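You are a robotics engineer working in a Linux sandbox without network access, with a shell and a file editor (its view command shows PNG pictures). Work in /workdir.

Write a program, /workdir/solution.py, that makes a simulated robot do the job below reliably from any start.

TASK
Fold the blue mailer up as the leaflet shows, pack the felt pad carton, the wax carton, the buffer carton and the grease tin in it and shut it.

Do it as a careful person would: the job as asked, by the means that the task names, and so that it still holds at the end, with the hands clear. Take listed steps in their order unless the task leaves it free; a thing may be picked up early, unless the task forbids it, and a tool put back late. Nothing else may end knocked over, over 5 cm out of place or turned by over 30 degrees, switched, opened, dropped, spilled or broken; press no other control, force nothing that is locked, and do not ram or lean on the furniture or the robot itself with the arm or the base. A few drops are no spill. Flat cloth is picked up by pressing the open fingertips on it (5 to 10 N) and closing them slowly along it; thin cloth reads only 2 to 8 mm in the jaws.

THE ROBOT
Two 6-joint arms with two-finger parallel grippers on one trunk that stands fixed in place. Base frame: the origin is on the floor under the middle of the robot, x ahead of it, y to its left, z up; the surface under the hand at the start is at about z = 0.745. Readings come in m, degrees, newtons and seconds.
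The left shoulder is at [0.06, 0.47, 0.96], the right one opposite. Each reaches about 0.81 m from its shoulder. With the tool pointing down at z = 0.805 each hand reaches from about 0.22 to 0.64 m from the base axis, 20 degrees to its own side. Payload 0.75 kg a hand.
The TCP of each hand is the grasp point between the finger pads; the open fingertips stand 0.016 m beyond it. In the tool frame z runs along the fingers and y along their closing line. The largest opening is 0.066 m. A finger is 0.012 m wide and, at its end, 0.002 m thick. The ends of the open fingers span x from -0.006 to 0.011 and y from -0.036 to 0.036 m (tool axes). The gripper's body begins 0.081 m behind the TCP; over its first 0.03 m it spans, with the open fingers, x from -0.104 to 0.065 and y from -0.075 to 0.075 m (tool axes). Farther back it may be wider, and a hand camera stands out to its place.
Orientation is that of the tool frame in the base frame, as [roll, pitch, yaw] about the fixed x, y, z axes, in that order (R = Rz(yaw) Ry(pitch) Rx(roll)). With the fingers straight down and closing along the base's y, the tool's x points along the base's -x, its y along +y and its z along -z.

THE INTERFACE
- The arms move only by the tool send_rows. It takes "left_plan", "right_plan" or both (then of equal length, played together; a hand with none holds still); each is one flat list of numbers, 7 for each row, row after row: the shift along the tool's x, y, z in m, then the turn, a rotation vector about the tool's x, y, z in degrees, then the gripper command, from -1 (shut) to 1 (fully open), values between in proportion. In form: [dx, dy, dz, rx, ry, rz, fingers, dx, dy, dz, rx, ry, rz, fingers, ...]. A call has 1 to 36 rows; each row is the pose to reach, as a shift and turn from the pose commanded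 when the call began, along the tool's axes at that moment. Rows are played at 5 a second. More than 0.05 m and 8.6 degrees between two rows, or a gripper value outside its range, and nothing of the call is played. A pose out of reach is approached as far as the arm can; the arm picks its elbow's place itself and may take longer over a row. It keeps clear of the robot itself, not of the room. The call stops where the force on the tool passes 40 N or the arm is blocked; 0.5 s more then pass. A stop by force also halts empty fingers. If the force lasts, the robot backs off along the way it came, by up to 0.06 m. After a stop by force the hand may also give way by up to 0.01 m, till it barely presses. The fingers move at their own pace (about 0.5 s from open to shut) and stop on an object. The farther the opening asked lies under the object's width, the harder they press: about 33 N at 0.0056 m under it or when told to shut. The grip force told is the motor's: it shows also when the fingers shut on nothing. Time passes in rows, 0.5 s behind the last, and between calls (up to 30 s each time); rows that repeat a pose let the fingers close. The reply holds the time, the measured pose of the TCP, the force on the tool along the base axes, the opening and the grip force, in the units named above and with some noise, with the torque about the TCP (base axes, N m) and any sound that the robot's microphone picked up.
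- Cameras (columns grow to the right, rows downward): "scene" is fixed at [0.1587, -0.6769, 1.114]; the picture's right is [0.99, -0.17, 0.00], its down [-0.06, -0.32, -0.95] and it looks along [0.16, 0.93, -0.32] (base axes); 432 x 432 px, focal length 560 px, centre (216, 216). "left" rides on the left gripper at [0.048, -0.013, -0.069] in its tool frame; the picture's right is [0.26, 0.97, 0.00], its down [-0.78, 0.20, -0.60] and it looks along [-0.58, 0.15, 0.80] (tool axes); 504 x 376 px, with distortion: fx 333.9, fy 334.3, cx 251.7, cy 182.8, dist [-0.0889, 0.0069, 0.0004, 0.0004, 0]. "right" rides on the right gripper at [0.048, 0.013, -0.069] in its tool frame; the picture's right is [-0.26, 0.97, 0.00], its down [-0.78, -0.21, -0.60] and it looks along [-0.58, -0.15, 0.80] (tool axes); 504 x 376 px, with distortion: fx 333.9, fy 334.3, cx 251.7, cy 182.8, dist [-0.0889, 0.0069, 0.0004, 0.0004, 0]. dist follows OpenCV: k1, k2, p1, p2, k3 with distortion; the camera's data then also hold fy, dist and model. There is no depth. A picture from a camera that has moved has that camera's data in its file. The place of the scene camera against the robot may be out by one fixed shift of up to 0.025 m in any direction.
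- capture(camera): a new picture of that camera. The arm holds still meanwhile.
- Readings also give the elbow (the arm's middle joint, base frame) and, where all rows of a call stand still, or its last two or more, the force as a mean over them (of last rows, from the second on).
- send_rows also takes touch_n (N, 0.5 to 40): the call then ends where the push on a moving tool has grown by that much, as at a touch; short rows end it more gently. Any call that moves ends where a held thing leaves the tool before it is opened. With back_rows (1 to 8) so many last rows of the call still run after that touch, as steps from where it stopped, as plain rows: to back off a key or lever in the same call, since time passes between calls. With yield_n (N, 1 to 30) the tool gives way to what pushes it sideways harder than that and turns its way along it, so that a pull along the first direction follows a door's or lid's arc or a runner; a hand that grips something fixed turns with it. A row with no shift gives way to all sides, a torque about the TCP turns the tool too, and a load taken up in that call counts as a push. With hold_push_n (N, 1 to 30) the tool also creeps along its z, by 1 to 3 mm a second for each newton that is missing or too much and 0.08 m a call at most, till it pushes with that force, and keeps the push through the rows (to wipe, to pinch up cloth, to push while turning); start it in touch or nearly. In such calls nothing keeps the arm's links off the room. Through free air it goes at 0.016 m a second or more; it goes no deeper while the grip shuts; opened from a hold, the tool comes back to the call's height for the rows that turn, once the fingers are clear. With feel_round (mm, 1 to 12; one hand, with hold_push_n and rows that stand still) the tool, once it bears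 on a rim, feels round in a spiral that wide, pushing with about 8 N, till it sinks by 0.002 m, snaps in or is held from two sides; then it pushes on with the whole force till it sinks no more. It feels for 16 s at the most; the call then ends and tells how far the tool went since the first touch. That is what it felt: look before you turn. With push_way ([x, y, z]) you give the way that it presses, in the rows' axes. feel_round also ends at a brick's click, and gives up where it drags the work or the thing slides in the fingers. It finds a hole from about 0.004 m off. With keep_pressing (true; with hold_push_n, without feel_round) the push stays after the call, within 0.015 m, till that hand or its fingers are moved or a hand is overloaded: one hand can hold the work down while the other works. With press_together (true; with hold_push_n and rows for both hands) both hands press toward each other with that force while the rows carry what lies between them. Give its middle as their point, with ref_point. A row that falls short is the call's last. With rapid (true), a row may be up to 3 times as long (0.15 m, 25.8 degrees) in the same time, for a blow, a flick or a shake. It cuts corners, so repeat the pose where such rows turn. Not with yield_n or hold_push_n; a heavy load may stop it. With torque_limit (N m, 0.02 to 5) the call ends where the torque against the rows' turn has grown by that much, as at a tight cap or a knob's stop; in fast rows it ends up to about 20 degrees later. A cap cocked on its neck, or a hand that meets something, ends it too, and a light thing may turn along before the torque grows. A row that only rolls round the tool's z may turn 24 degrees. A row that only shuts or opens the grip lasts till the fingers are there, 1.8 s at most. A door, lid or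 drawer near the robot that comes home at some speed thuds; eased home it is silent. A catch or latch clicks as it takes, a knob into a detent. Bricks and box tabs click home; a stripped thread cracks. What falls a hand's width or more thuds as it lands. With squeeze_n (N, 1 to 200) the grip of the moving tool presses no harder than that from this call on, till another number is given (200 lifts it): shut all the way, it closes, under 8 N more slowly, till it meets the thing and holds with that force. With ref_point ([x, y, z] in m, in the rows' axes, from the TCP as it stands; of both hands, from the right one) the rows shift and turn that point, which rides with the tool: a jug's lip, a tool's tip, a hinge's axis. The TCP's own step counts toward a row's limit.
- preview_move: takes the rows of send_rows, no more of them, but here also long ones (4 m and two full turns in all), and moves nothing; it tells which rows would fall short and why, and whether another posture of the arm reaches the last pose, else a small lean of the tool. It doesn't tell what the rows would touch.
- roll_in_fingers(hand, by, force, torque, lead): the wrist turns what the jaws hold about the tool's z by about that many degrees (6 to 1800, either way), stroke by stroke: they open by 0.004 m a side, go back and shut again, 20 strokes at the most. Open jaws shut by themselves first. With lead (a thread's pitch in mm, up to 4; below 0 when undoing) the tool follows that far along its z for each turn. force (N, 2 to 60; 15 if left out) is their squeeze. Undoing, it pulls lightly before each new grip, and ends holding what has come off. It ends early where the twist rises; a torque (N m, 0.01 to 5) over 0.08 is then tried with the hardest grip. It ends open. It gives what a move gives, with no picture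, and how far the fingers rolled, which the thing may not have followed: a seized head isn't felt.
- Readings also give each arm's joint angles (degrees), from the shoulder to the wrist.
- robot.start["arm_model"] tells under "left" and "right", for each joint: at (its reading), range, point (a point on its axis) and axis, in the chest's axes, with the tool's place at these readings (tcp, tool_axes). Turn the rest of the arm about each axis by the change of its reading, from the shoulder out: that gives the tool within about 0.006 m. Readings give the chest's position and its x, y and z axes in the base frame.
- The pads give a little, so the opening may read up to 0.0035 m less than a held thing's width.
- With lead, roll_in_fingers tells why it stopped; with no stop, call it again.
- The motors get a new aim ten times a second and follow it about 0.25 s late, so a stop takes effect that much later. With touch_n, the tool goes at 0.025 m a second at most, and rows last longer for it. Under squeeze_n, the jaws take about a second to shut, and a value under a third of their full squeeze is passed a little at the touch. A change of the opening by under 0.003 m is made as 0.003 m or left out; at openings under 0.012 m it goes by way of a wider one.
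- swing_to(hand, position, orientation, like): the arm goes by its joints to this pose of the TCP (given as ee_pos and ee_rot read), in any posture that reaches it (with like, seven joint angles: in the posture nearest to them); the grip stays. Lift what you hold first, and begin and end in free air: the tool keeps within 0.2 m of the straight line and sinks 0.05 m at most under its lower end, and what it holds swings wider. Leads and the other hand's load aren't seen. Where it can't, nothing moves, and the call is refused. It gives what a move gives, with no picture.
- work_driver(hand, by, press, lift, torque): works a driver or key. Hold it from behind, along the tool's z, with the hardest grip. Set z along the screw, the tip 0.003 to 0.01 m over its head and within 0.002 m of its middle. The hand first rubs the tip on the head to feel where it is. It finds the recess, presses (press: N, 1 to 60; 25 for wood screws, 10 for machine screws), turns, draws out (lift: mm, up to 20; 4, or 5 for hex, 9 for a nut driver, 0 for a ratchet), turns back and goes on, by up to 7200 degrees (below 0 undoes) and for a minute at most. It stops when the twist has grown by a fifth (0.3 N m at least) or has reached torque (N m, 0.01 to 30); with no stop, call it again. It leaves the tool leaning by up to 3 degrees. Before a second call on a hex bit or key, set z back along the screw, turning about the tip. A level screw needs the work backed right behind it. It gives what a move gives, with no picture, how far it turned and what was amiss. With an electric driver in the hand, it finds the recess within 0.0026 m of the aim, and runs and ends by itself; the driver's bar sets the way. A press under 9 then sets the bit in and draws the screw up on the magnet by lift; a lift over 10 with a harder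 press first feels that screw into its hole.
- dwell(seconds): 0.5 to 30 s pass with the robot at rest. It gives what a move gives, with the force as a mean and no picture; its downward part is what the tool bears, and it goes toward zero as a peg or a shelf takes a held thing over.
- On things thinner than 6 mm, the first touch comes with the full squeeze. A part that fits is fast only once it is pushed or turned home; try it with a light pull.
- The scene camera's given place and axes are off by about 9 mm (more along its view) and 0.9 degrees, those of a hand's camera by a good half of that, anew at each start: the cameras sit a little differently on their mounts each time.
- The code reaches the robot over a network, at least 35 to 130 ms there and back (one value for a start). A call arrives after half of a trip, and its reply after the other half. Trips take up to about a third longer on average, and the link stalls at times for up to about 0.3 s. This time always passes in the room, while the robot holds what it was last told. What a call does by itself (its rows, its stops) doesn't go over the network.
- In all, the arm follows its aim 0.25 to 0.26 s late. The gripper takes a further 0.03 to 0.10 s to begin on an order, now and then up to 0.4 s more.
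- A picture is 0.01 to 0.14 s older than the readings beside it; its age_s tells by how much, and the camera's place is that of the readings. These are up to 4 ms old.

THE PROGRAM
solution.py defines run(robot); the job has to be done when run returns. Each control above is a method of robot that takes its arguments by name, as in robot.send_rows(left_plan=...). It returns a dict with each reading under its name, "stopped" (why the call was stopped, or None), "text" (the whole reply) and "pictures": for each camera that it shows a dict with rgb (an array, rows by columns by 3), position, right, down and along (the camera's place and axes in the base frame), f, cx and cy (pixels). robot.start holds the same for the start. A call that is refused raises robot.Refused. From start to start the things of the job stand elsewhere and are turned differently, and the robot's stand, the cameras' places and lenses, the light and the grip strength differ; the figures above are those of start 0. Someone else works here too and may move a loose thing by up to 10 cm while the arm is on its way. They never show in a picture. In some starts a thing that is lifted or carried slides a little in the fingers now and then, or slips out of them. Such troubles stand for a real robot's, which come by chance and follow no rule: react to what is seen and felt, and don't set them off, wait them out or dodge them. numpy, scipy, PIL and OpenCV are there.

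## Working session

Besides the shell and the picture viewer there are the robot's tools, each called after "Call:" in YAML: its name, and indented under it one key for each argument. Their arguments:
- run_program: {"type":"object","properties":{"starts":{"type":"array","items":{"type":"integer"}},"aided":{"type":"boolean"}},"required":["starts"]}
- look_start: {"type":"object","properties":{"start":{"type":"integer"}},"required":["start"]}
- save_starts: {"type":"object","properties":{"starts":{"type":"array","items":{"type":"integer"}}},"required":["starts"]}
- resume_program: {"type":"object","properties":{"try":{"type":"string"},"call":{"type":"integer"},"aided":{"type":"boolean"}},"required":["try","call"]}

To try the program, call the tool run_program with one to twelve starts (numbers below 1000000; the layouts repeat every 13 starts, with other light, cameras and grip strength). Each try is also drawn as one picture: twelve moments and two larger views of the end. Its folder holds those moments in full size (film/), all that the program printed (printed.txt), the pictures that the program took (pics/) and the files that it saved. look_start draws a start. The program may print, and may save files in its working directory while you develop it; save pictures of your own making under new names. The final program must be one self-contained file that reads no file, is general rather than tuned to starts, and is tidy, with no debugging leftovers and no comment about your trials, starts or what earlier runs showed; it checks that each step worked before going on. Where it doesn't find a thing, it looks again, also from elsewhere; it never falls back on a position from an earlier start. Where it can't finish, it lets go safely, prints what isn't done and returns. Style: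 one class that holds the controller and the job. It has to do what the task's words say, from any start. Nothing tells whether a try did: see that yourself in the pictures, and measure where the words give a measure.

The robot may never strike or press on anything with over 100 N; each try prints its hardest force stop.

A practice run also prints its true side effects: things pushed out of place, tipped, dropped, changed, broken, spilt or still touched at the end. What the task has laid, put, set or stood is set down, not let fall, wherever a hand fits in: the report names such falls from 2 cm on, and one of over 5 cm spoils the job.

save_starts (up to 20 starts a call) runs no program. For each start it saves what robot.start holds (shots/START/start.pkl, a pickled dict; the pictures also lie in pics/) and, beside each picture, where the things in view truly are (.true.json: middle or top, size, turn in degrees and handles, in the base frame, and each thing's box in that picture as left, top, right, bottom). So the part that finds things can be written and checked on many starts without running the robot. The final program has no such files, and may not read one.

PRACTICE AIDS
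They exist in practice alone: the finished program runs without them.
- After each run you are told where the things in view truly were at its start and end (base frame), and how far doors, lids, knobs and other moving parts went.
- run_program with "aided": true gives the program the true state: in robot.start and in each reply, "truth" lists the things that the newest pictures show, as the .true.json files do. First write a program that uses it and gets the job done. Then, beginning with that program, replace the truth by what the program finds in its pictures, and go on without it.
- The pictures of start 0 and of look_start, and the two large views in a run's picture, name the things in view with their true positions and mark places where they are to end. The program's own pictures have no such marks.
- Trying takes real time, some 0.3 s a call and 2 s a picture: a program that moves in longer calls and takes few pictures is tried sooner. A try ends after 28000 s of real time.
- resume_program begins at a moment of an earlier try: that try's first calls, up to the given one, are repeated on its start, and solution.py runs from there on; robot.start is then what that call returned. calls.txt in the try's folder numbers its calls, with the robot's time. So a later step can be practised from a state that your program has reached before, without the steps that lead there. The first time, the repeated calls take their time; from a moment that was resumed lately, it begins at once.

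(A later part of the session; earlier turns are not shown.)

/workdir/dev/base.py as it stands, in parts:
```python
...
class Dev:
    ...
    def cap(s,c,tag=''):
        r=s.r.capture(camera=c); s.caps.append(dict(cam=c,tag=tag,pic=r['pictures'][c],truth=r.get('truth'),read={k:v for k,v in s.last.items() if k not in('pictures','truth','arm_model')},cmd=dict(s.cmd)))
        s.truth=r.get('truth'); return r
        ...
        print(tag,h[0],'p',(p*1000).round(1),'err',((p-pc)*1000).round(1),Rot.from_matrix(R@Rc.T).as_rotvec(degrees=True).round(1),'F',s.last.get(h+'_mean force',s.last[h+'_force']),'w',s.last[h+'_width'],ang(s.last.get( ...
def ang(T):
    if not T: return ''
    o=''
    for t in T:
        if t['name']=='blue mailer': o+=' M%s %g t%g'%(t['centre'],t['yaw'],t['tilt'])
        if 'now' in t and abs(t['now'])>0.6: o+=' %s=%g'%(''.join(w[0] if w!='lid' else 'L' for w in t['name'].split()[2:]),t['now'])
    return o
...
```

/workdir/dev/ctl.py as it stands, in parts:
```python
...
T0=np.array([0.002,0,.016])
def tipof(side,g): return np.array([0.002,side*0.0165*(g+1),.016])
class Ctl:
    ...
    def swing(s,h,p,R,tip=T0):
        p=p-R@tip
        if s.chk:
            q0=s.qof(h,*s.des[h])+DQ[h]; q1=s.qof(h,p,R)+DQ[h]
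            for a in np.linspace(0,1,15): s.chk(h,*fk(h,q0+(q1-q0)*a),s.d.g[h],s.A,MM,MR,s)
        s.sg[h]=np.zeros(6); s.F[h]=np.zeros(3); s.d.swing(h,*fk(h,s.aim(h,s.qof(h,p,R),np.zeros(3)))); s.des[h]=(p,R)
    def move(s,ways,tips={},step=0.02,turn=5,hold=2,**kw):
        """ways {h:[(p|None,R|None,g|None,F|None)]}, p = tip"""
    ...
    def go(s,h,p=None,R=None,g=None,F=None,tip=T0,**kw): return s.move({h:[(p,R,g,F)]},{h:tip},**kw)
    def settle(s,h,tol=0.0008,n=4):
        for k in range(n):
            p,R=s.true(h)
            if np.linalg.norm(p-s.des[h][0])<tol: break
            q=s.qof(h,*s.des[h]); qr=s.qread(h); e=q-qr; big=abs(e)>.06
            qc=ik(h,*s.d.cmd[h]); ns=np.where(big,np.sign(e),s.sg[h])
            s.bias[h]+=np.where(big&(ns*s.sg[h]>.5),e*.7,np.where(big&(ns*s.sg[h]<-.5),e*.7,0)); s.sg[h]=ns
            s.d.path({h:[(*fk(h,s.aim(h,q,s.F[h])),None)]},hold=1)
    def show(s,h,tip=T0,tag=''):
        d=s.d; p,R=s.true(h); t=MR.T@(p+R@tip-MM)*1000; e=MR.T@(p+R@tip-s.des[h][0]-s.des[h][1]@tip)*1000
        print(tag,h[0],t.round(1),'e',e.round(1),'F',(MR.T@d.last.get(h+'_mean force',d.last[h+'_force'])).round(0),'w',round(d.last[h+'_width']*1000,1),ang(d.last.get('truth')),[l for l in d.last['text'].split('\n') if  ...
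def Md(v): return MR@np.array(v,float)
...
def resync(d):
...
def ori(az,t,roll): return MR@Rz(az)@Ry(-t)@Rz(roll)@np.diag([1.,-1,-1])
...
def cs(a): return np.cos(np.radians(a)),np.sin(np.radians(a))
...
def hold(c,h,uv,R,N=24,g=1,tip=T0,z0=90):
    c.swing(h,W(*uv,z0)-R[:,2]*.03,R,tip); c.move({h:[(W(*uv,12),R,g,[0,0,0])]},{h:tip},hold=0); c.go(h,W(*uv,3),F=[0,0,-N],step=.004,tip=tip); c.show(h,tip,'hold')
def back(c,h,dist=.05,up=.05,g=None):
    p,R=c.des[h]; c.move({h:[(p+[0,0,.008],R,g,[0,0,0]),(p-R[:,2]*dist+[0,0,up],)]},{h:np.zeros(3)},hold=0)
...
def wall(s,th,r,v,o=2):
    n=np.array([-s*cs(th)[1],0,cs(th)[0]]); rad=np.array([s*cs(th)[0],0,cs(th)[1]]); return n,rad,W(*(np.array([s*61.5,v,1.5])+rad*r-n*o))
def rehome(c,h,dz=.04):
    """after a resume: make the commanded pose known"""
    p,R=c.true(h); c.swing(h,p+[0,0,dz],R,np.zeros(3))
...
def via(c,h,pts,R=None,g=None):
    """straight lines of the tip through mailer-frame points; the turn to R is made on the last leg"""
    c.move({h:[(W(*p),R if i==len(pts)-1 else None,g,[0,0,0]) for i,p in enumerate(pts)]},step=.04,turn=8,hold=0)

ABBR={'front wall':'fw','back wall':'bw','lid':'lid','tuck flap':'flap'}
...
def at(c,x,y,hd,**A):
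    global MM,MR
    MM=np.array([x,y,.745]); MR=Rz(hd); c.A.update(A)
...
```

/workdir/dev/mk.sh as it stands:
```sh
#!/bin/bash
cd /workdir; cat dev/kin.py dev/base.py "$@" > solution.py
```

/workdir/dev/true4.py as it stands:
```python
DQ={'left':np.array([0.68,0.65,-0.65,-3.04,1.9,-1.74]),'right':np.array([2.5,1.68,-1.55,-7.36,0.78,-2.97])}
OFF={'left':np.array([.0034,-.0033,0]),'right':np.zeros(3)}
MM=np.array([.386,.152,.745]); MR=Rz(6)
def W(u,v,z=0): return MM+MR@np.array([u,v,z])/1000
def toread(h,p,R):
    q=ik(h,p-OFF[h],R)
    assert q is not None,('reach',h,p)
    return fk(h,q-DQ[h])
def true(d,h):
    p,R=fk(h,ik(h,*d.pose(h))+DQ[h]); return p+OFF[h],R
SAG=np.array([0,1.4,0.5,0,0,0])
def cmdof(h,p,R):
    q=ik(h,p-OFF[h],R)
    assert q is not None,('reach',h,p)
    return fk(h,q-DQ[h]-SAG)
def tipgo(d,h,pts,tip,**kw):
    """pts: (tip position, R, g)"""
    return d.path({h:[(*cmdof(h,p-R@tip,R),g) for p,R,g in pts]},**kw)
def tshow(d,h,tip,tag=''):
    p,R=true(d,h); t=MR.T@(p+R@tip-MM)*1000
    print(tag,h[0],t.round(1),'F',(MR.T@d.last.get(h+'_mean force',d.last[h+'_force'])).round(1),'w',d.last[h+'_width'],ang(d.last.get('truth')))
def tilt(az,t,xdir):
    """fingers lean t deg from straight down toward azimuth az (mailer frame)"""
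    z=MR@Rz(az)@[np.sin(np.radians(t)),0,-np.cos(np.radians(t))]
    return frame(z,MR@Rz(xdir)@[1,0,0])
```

```bash
cd /workdir; cat runs/038_start4/calls.txt | sed -n 64,76p; cat > dev/e18.py <<'E'
def exp(d):
    np.set_printoptions(suppress=True)
    c=Ctl(d); h='left'; at(c,.395,.154,9,bw=77,lw=-31,lbe=-9,rbe=-11,fw=8.3); d.cap('scene'); resync(d); rehome(c,'left',.01); rehome(c,'right',.01)
    hold(c,'right',(22,-80),ori(82,44,0),N=20,g=-1); resync(d)
    R=ori(0,15,90); v=-25
    def way(a):
        n,rad,p=wall(-1,a,65 if a<69 else 57,v,1.5); f=max(0,min(a-8,.45*a+7.5))*.39/57.3/.06
        if a<69: p=p+Md([.36,0,-.93])*.008
        return (p,R,.3,Md(n*f),dict(fw=max(a,8)))
    T=tipof(np.sign(-R[2,1]),.3)
    c.move({h:[(W(-133,v,70),R,.3),(W(-131,v,8),),(W(-129,v,2),)]},{h:T}); c.settle(h); c.show(h,T); a0=5
    for A in (30,60,90,120,135,145,155):
        c.move({h:[way(a) for a in range(a0+5,A+1,5)]},{h:T},hold=2); c.show(h,T,A); a0=A
    d.cap('scene')
    c.move({h:[way(a)[:3]+(way(a)[3]*max(0,a-80)/150,dict(fw=max(a,78))) for a in range(150,64,-5)]},{h:T},hold=1); c.show(h,T,'rest')
    c.go(h,W(-95,v,110),tip=T); back(c,'right',.08,.08); d.cap('scene'); print(ang(d.truth))
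E
python3 - <<'E'
s=open('/workdir/dev/base.py').read()
s=s.replace("def ang(T):\n    if not T: return ''\n    o=''","SEEN={}\ndef ang(T):\n    if not T: return ''\n    o=''")
s=s.replace("        if t['name']=='blue mailer': o+=' M%s %g t%g'%(t['centre'],t['yaw'],t['tilt'])\n        if 'now' in t and abs(t['now'])>0.6: o+=","        if t['name']=='blue mailer' and SEEN.get('M')!=(t['centre'],t['yaw'],t['tilt']): SEEN['M']=(t['centre'],t['yaw'],t['tilt']); o+=' M%s %g t%g'%(t['centre'],t['yaw']+90,t['tilt'])\n        if 'now' in t and abs(t['now']-SEEN.get(t['name'],0))>0.6: SEEN[t['name']]=t['now']; o+=")
open('/workdir/dev/base.py','w').write(s)
E
dev/mk.sh dev/true4.py dev/ctl.py dev/e18.py; python3 dev/dry.py 4 38; tail -1 runs/038_start4/calls.txt
```

```text
64 105.5 s send_rows
65 107.1 s send_rows
66 108.5 s send_rows
67 110.2 s send_rows
68 112.2 s send_rows
69 115.2 s send_rows
70 115.2 s capture
71 116.6 s send_rows
72 117.7 s swing_to
73 119.0 s swing_to
74 120.7 s send_rows
75 122.3 s send_rows
76 125.7 s send_rows
dry ok
88 146.9 s capturehold c.swing(h,W(*uv,z0)-R[:,2]*.03,R,tip); c {'r.rail/rw': -4}
exp c.move({h:[way(a) for a in range(a0+5,A+ {'r.rail/rfe': 2}
exp c.move({h:[way(a) for a in range(a0+5,A+ {'r.f-/rfe': -4}
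exp c.move({h:[way(a) for a in range(a0+5,A+ {'hands-10': 2}
```

Call:
resume_program:
  try: "038_start4"
  call: 88
  aided: true

```text
start 4: the program ran to its end; ended at 177 s after 19 calls; force stops 0; side effects: none; picture: runs/039_start4/film.png
truly, at the start (base frame, m): blue mailer middle [0.386, 0.152, 0.746], turned -84.0 degrees; felt pad carton middle [0.424, -0.345, 0.763], turned -169.0 degrees; blue mailer inside top [0.389, 0.152, 0.748], turned -84.0 degrees; wax carton middle [0.411, -0.278, 0.763], turned -169.0 degrees; buffer carton middle [0.398, -0.213, 0.763], turned -169.0 degrees; grease tin middle [0.343, -0.153, 0.763], turned -169.0 degrees; blue mailer front wall middle [0.292, 0.143, 0.746], turned to 0.0 degrees (shut 90.0, open 0.0); blue mailer right front ear middle [0.306, 0.016, 0.746], turned to -0.0 degrees (shut 90.0, open 0.0); blue mailer right outer wall middle [0.399, 0.017, 0.746], turned to 0.0 degrees (shut 90.0, open 0.0); blue mailer right wall top middle [0.402, -0.019, 0.746], turned to 0.0 degrees (shut 90.0, open 0.0); blue mailer back wall middle [0.479, 0.161, 0.746], turned to -0.0 degrees (shut 90.0, open 0.0); spares board middle [0.405, -0.249, 0.749], turned -169.0 degrees; blue mailer right back ear middle [0.49, 0.034, 0.746], turned to 0.0 degrees (shut 90.0, open 0.0); blue mailer left front ear middle [0.281, 0.27, 0.746], turned to -0.0 degrees (shut 90.0, open 0.0); blue mailer right inner wall middle [0.406, -0.054, 0.746], turned to 0.0 degrees (shut 90.0, open 0.0); blue mailer left outer wall middle [0.372, 0.287, 0.746], turned to 0.0 degrees (shut 90.0, open 0.0)
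truly, at the end (base frame, m): blue mailer middle [0.397, 0.155, 0.746], turned -82.0 degrees; felt pad carton middle [0.424, -0.345, 0.763], turned -169.0 degrees; blue mailer inside top [0.401, 0.156, 0.748], turned -82.0 degrees; wax carton middle [0.411, -0.279, 0.763], turned -169.0 degrees; buffer carton middle [0.398, -0.214, 0.763], turned -169.0 degrees; grease tin middle [0.344, -0.153, 0.763], turned -169.0 degrees; blue mailer right lid wing middle [0.504, 0.053, 0.869], turned to -1.7 degrees (shut 90.0, open 0.0); blue mailer front wall middle [0.331, 0.146, 0.778], turned to 80.7 degrees (shut 90.0, open 0.0); blue mailer right back ear middle [0.488, 0.04, 0.776], turned to -11.2 degrees (shut 90.0, open 0.0); blue mailer right front ear middle [0.341, 0.02, 0.776], turned to -16.6 degrees (shut 90.0, open 0.0); blue mailer right outer wall middle [0.416, 0.021, 0.747], turned to 0.0 degrees (shut 90.0, open 0.0); blue mailer right wall top middle [0.421, -0.015, 0.747], turned to 0.3 degrees (shut 90.0, open 0.0); blue mailer right inner wall middle [0.425, -0.05, 0.747], turned to 0.0 degrees (shut 90.0, open 0.0); blue mailer lid middle [0.487, 0.168, 0.868], turned to -0.1 degrees (shut 90.0, open 0.0); blue mailer back wall middle [0.466, 0.165, 0.778], turned to 76.7 degrees (shut 90.0, open 0.0); blue mailer left front ear middle [0.307, 0.27, 0.776], turned to -16.6 degrees (shut 90.0, open 0.0)
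truly, parts that move: blue mailer front wall turns from 90 (shut) to 0 (open) degrees: 0 at the start, 0 to 149.3 on the way, 80.7 at the end; blue mailer right front ear turns from 90 (shut) to 0 (open) degrees: -0 at the start, -35 to 1.2 on the way, -16.6 at the end; blue mailer right outer wall turns from 90 (shut) to 0 (open) degrees: 0 at the start, 0 to 0 on the way, 0 at the end; blue mailer right wall top turns from 90 (shut) to 0 (open) degrees: 0 at the start, 0 to 0.3 on the way, 0.3 at the end; blue mailer back wall turns from 90 (shut) to 0 (open) degrees: -0 at the start, -0 to 83.2 on the way, 76.7 at the end; blue mailer right back ear turns from 90 (shut) to 0 (open) degrees: 0 at the start, -11.2 to 0 on the way, -11.2 at the end; blue mailer left front ear turns from 90 (shut) to 0 (open) degrees: -0 at the start, -35 to -0 on the way, -16.6 at the end; blue mailer right inner wall turns from 90 (shut) to 0 (open) degrees: 0 at the start, 0 to 0 on the way, 0 at the end
hold r [ 19.1 -80.4   1.8] e [-2.9 -0.4 -1.2] F [-13. -11.  25.] w 0.0  M[0.395, 0.155, 0.746] 9 t0 rbe=-11.2 bw=76.9 rfe=1.1 rLw=-1.7 fw=8.3 
 l [-128.7  -24.3    1.8] e [ 0.3  0.7 -0.2] F [-1.  3.  3.] w 43.0  
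30 l [-118.8  -22.3   21.2] e [-3.1  2.7 -4. ] F [-3.  1. -8.] w 43.5  M[0.396, 0.155, 0.747] 9 t0 fw=21.8 
60 l [-97.6 -24.2  47. ] e [-5.1  0.8 -2.6] F [-7.  3. -5.] w 43.9  M[0.397, 0.156, 0.746] 9 t0 fw=51.6 
90 l [-60.8 -24.7  58.8] e [2.2 0.3 0.3] F [-8.  8.  3.] w 43.5  M[0.398, 0.156, 0.746] 8 t0 fw=87.4 
120 l [-28.8 -25.1  51.5] e [ 5.4 -0.1 -0.1] F [-7.  6.  3.] w 43.3  fw=120.2 
135 l [-17.3 -25.1  42.8] e [ 5.  -0.1 -0.1] F [-7.  5.  5.] w 43.1  fw=134.5 rfe=-0.5 
145 l [-12.4 -25.3  37.1] e [ 3.3 -0.3  1.6] F [-8.  6. 11.] w 43.1  fw=141.8 rfe=-14 lfe=-14 
155 l [ -8.  -25.2  31. ] e [ 2.5 -0.2  4.1] F [-9.  9. 17.] w 43.0  fw=149.1 rfe=-33.9 lfe=-33.9 
rest l [-86.5 -24.   49.4] e [ 0.9  1.  -3. ] F [ 3. -8. -4.] w 43.0  fw=80.7 rfe=-16.6 lfe=-16.6 
 M[0.397, 0.155, 0.746] 8 t0
```

```bash
cd /workdir; cat >> dev/ctl.py <<'E'
def earpt(s,sd,th,ep,rho,r,o):
    n=np.array([-s*cs(th)[1],0,cs(th)[0]]); rad=np.array([s*cs(th)[0],0,cs(th)[1]]); V=np.array([0,sd,0.])
    a=cs(ep)[0]*V+cs(ep)[1]*n; m=-cs(ep)[1]*V+cs(ep)[0]*n
    return m,W(*(np.array([s*61.5,sd*100,1.5])+rad*r+a*rho-m*o))
def ear(c,h,s,sd,R,E=160,th=78,r=32):
    d=c.d; nm=('left' if sd>0 else 'right')+(' back' if s>0 else ' front')+' ear'; k=ABBR[nm]
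    def way(e,f=1):
        m,p=earpt(s,sd,th,e,40,r,np.interp(e,[0,90,160],[17,5,12])); return (p,R,-1,Md(m*f*max(0,e)/40),{k:max(e,c.A.get(k,0)) if f else E*.555-5})
    p=way(-35)[0]; c.move({h:[(p+Md([0,sd*.07,.05]),R,-1),(p,)]},hold=0); a0=-35
    for A in (45,105,E):
        c.move({h:[way(e) for e in np.linspace(a0,A,6)[1:]]},hold=1); a0=A; c.show(h,T0,A)
    c.move({h:[way(e,0) for e in np.linspace(E-15,60,5)]},hold=0); c.go(h,way(60)[0]+Md([0,sd*.04,.06])); c.show(h,T0,'rest')
E
cat > dev/e19.py <<'E'
def exp(d):
    np.set_printoptions(suppress=True)
    c=Ctl(d); at(c,.397,.155,8,bw=77,lw=-31,lbe=-9,rbe=-11,fw=80,lfe=-16,rfe=-16); d.cap('scene'); resync(d); rehome(c,'left',.01); rehome(c,'right',.01)
    via(c,'left',[(-80,220,130)],g=-1); R=ori(-90,35,-90); c.swing('left',W(-100,210,90),R)
    hold(c,'right',(-5,-65),ori(80,30,0),N=15,g=0); resync(d)
    ear(c,'left',-1,1,R)
    R=ori(-75,42,90); via(c,'left',[(0,230,100)]); c.swing('left',W(60,230,90),R)
    ear(c,'left',1,1,R); d.cap('scene'); resync(d)
    back(c,'right',.12,.08); via(c,'left',[(-10,170,130)]); 
    hold(c,'left',(-8,25),ori(-80,12,0),N=15,g=0,z0=110); resync(d)
    R=ori(90,38,90); c.swing('right',W(-90,-220,90),R); ear(c,'right',-1,-1,R)
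    R=ori(75,42,-90); via(c,'right',[(0,-230,100)]); c.swing('right',W(60,-230,90),R); ear(c,'right',1,-1,R)
    back(c,'left',.1,.03); d.cap('scene'); d.cap('left'); d.cap('right')
E
dev/mk.sh dev/true4.py dev/ctl.py dev/e19.py; python3 dev/dry.py 4 39; tail -1 runs/039_start4/calls.txt
```

```text
107 176.9 s captureear c.move({h:[way(e) for e in np.linspace(a {'l.f+/lfe': -5, 'l.f-/lfe': -4}
ear c.move({h:[way(e,0) for e in np.linspace {'l.f+/lfe': -9}
ear p=way(-35)[0]; c.move({h:[(p+Md([0,sd*.0 {'l.f-/lbe': -7, 'l.rail/lw': -1}
ear c.move({h:[way(e) for e in np.linspace(a {'l.f+/lbe': -5}
ear c.move({h:[way(e) for e in np.linspace(a {'r.f+/rfe': -3, 'r.f-/rfe': -5}
ear c.move({h:[way(e,0) for e in np.linspace {'r.f-/rfe': -9}
Traceback (most recent call last):
  File "/workdir/dev/dry.py", line 44, in <module>
    with contextlib.redirect_stdout(io.StringIO()): runpy.run_path('/workdir/solution.py')['run'](Fake(int(sys.argv[1])))
                                                    ~~~~~~~~~~~~~~~~~~~~~~~~~~~~~~~~~~~~~~~~~~~~~^^^^^^^^^^^^^^^^^^^^^^^^
  File "/workdir/solution.py", line 102, in run
    try: exp(d)
         ~~~^^^
  File "/workdir/solution.py", line 303, in exp
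    R=ori(75,42,-90); via(c,'right',[(0,-230,100)]); c.swing('right',W(60,-230,90),R); ear(c,'right',1,-1,R)
                                                     ~~~~~~~^^^^^^^^^^^^^^^^^^^^^^^^^
  File "/workdir/solution.py", line 161, in swing
    q0=s.qof(h,*s.des[h])+DQ[h]; q1=s.qof(h,p,R)+DQ[h]
                                    ~~~~~^^^^^^^
  File "/workdir/solution.py", line 155, in qof
    assert np.all((q>LIM[:,0])&(q<LIM[:,1])),('limit',h,q)
           ~~~~~~^^^^^^^^^^^^^^^^^^^^^^^^^^^
AssertionError: ('limit', 'right', array([  33.,   39.,   84.,   53.,   40., -177.]))
```

```bash
cd /workdir; ls; ls dev; wc -l dev/*.py
```

```text
dev
pics
runs
shots
solution.py
start0
base.py
cam.py
ctl.py
dry.py
e1.py
e10.py
e11.py
e12.py
e13.py
e14.py
e15.py
e16.py
e17.py
e18.py
e19.py
e2.py
e3.py
e4.py
e5.py
e6.py
e7.py
e8.py
e9.py
errfit.py
g1.py
geo.py
kin.py
lay.py
mk.sh
outline.py
outline2.py
p.sh
sheet.py
srch.py
sysid.py
true4.py
   68 dev/base.py
   18 dev/cam.py
  162 dev/ctl.py
   45 dev/dry.py
   15 dev/e1.py
   24 dev/e10.py
   34 dev/e11.py
   17 dev/e12.py
    8 dev/e13.py
   19 dev/e14.py
   18 dev/e15.py
   36 dev/e16.py
   24 dev/e17.py
   16 dev/e18.py
   13 dev/e19.py
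   16 dev/e2.py
   21 dev/e3.py
   10 dev/e4.py
   16 dev/e5.py
   26 dev/e6.py
   16 dev/e7.py
   44 dev/e8.py
   20 dev/e9.py
   30 dev/errfit.py
   17 dev/g1.py
   76 dev/geo.py
   36 dev/kin.py
   33 dev/lay.py
   47 dev/outline.py
   64 dev/outline2.py
   18 dev/sheet.py
   40 dev/srch.py
   33 dev/sysid.py
   25 dev/true4.py
 1105 total
```

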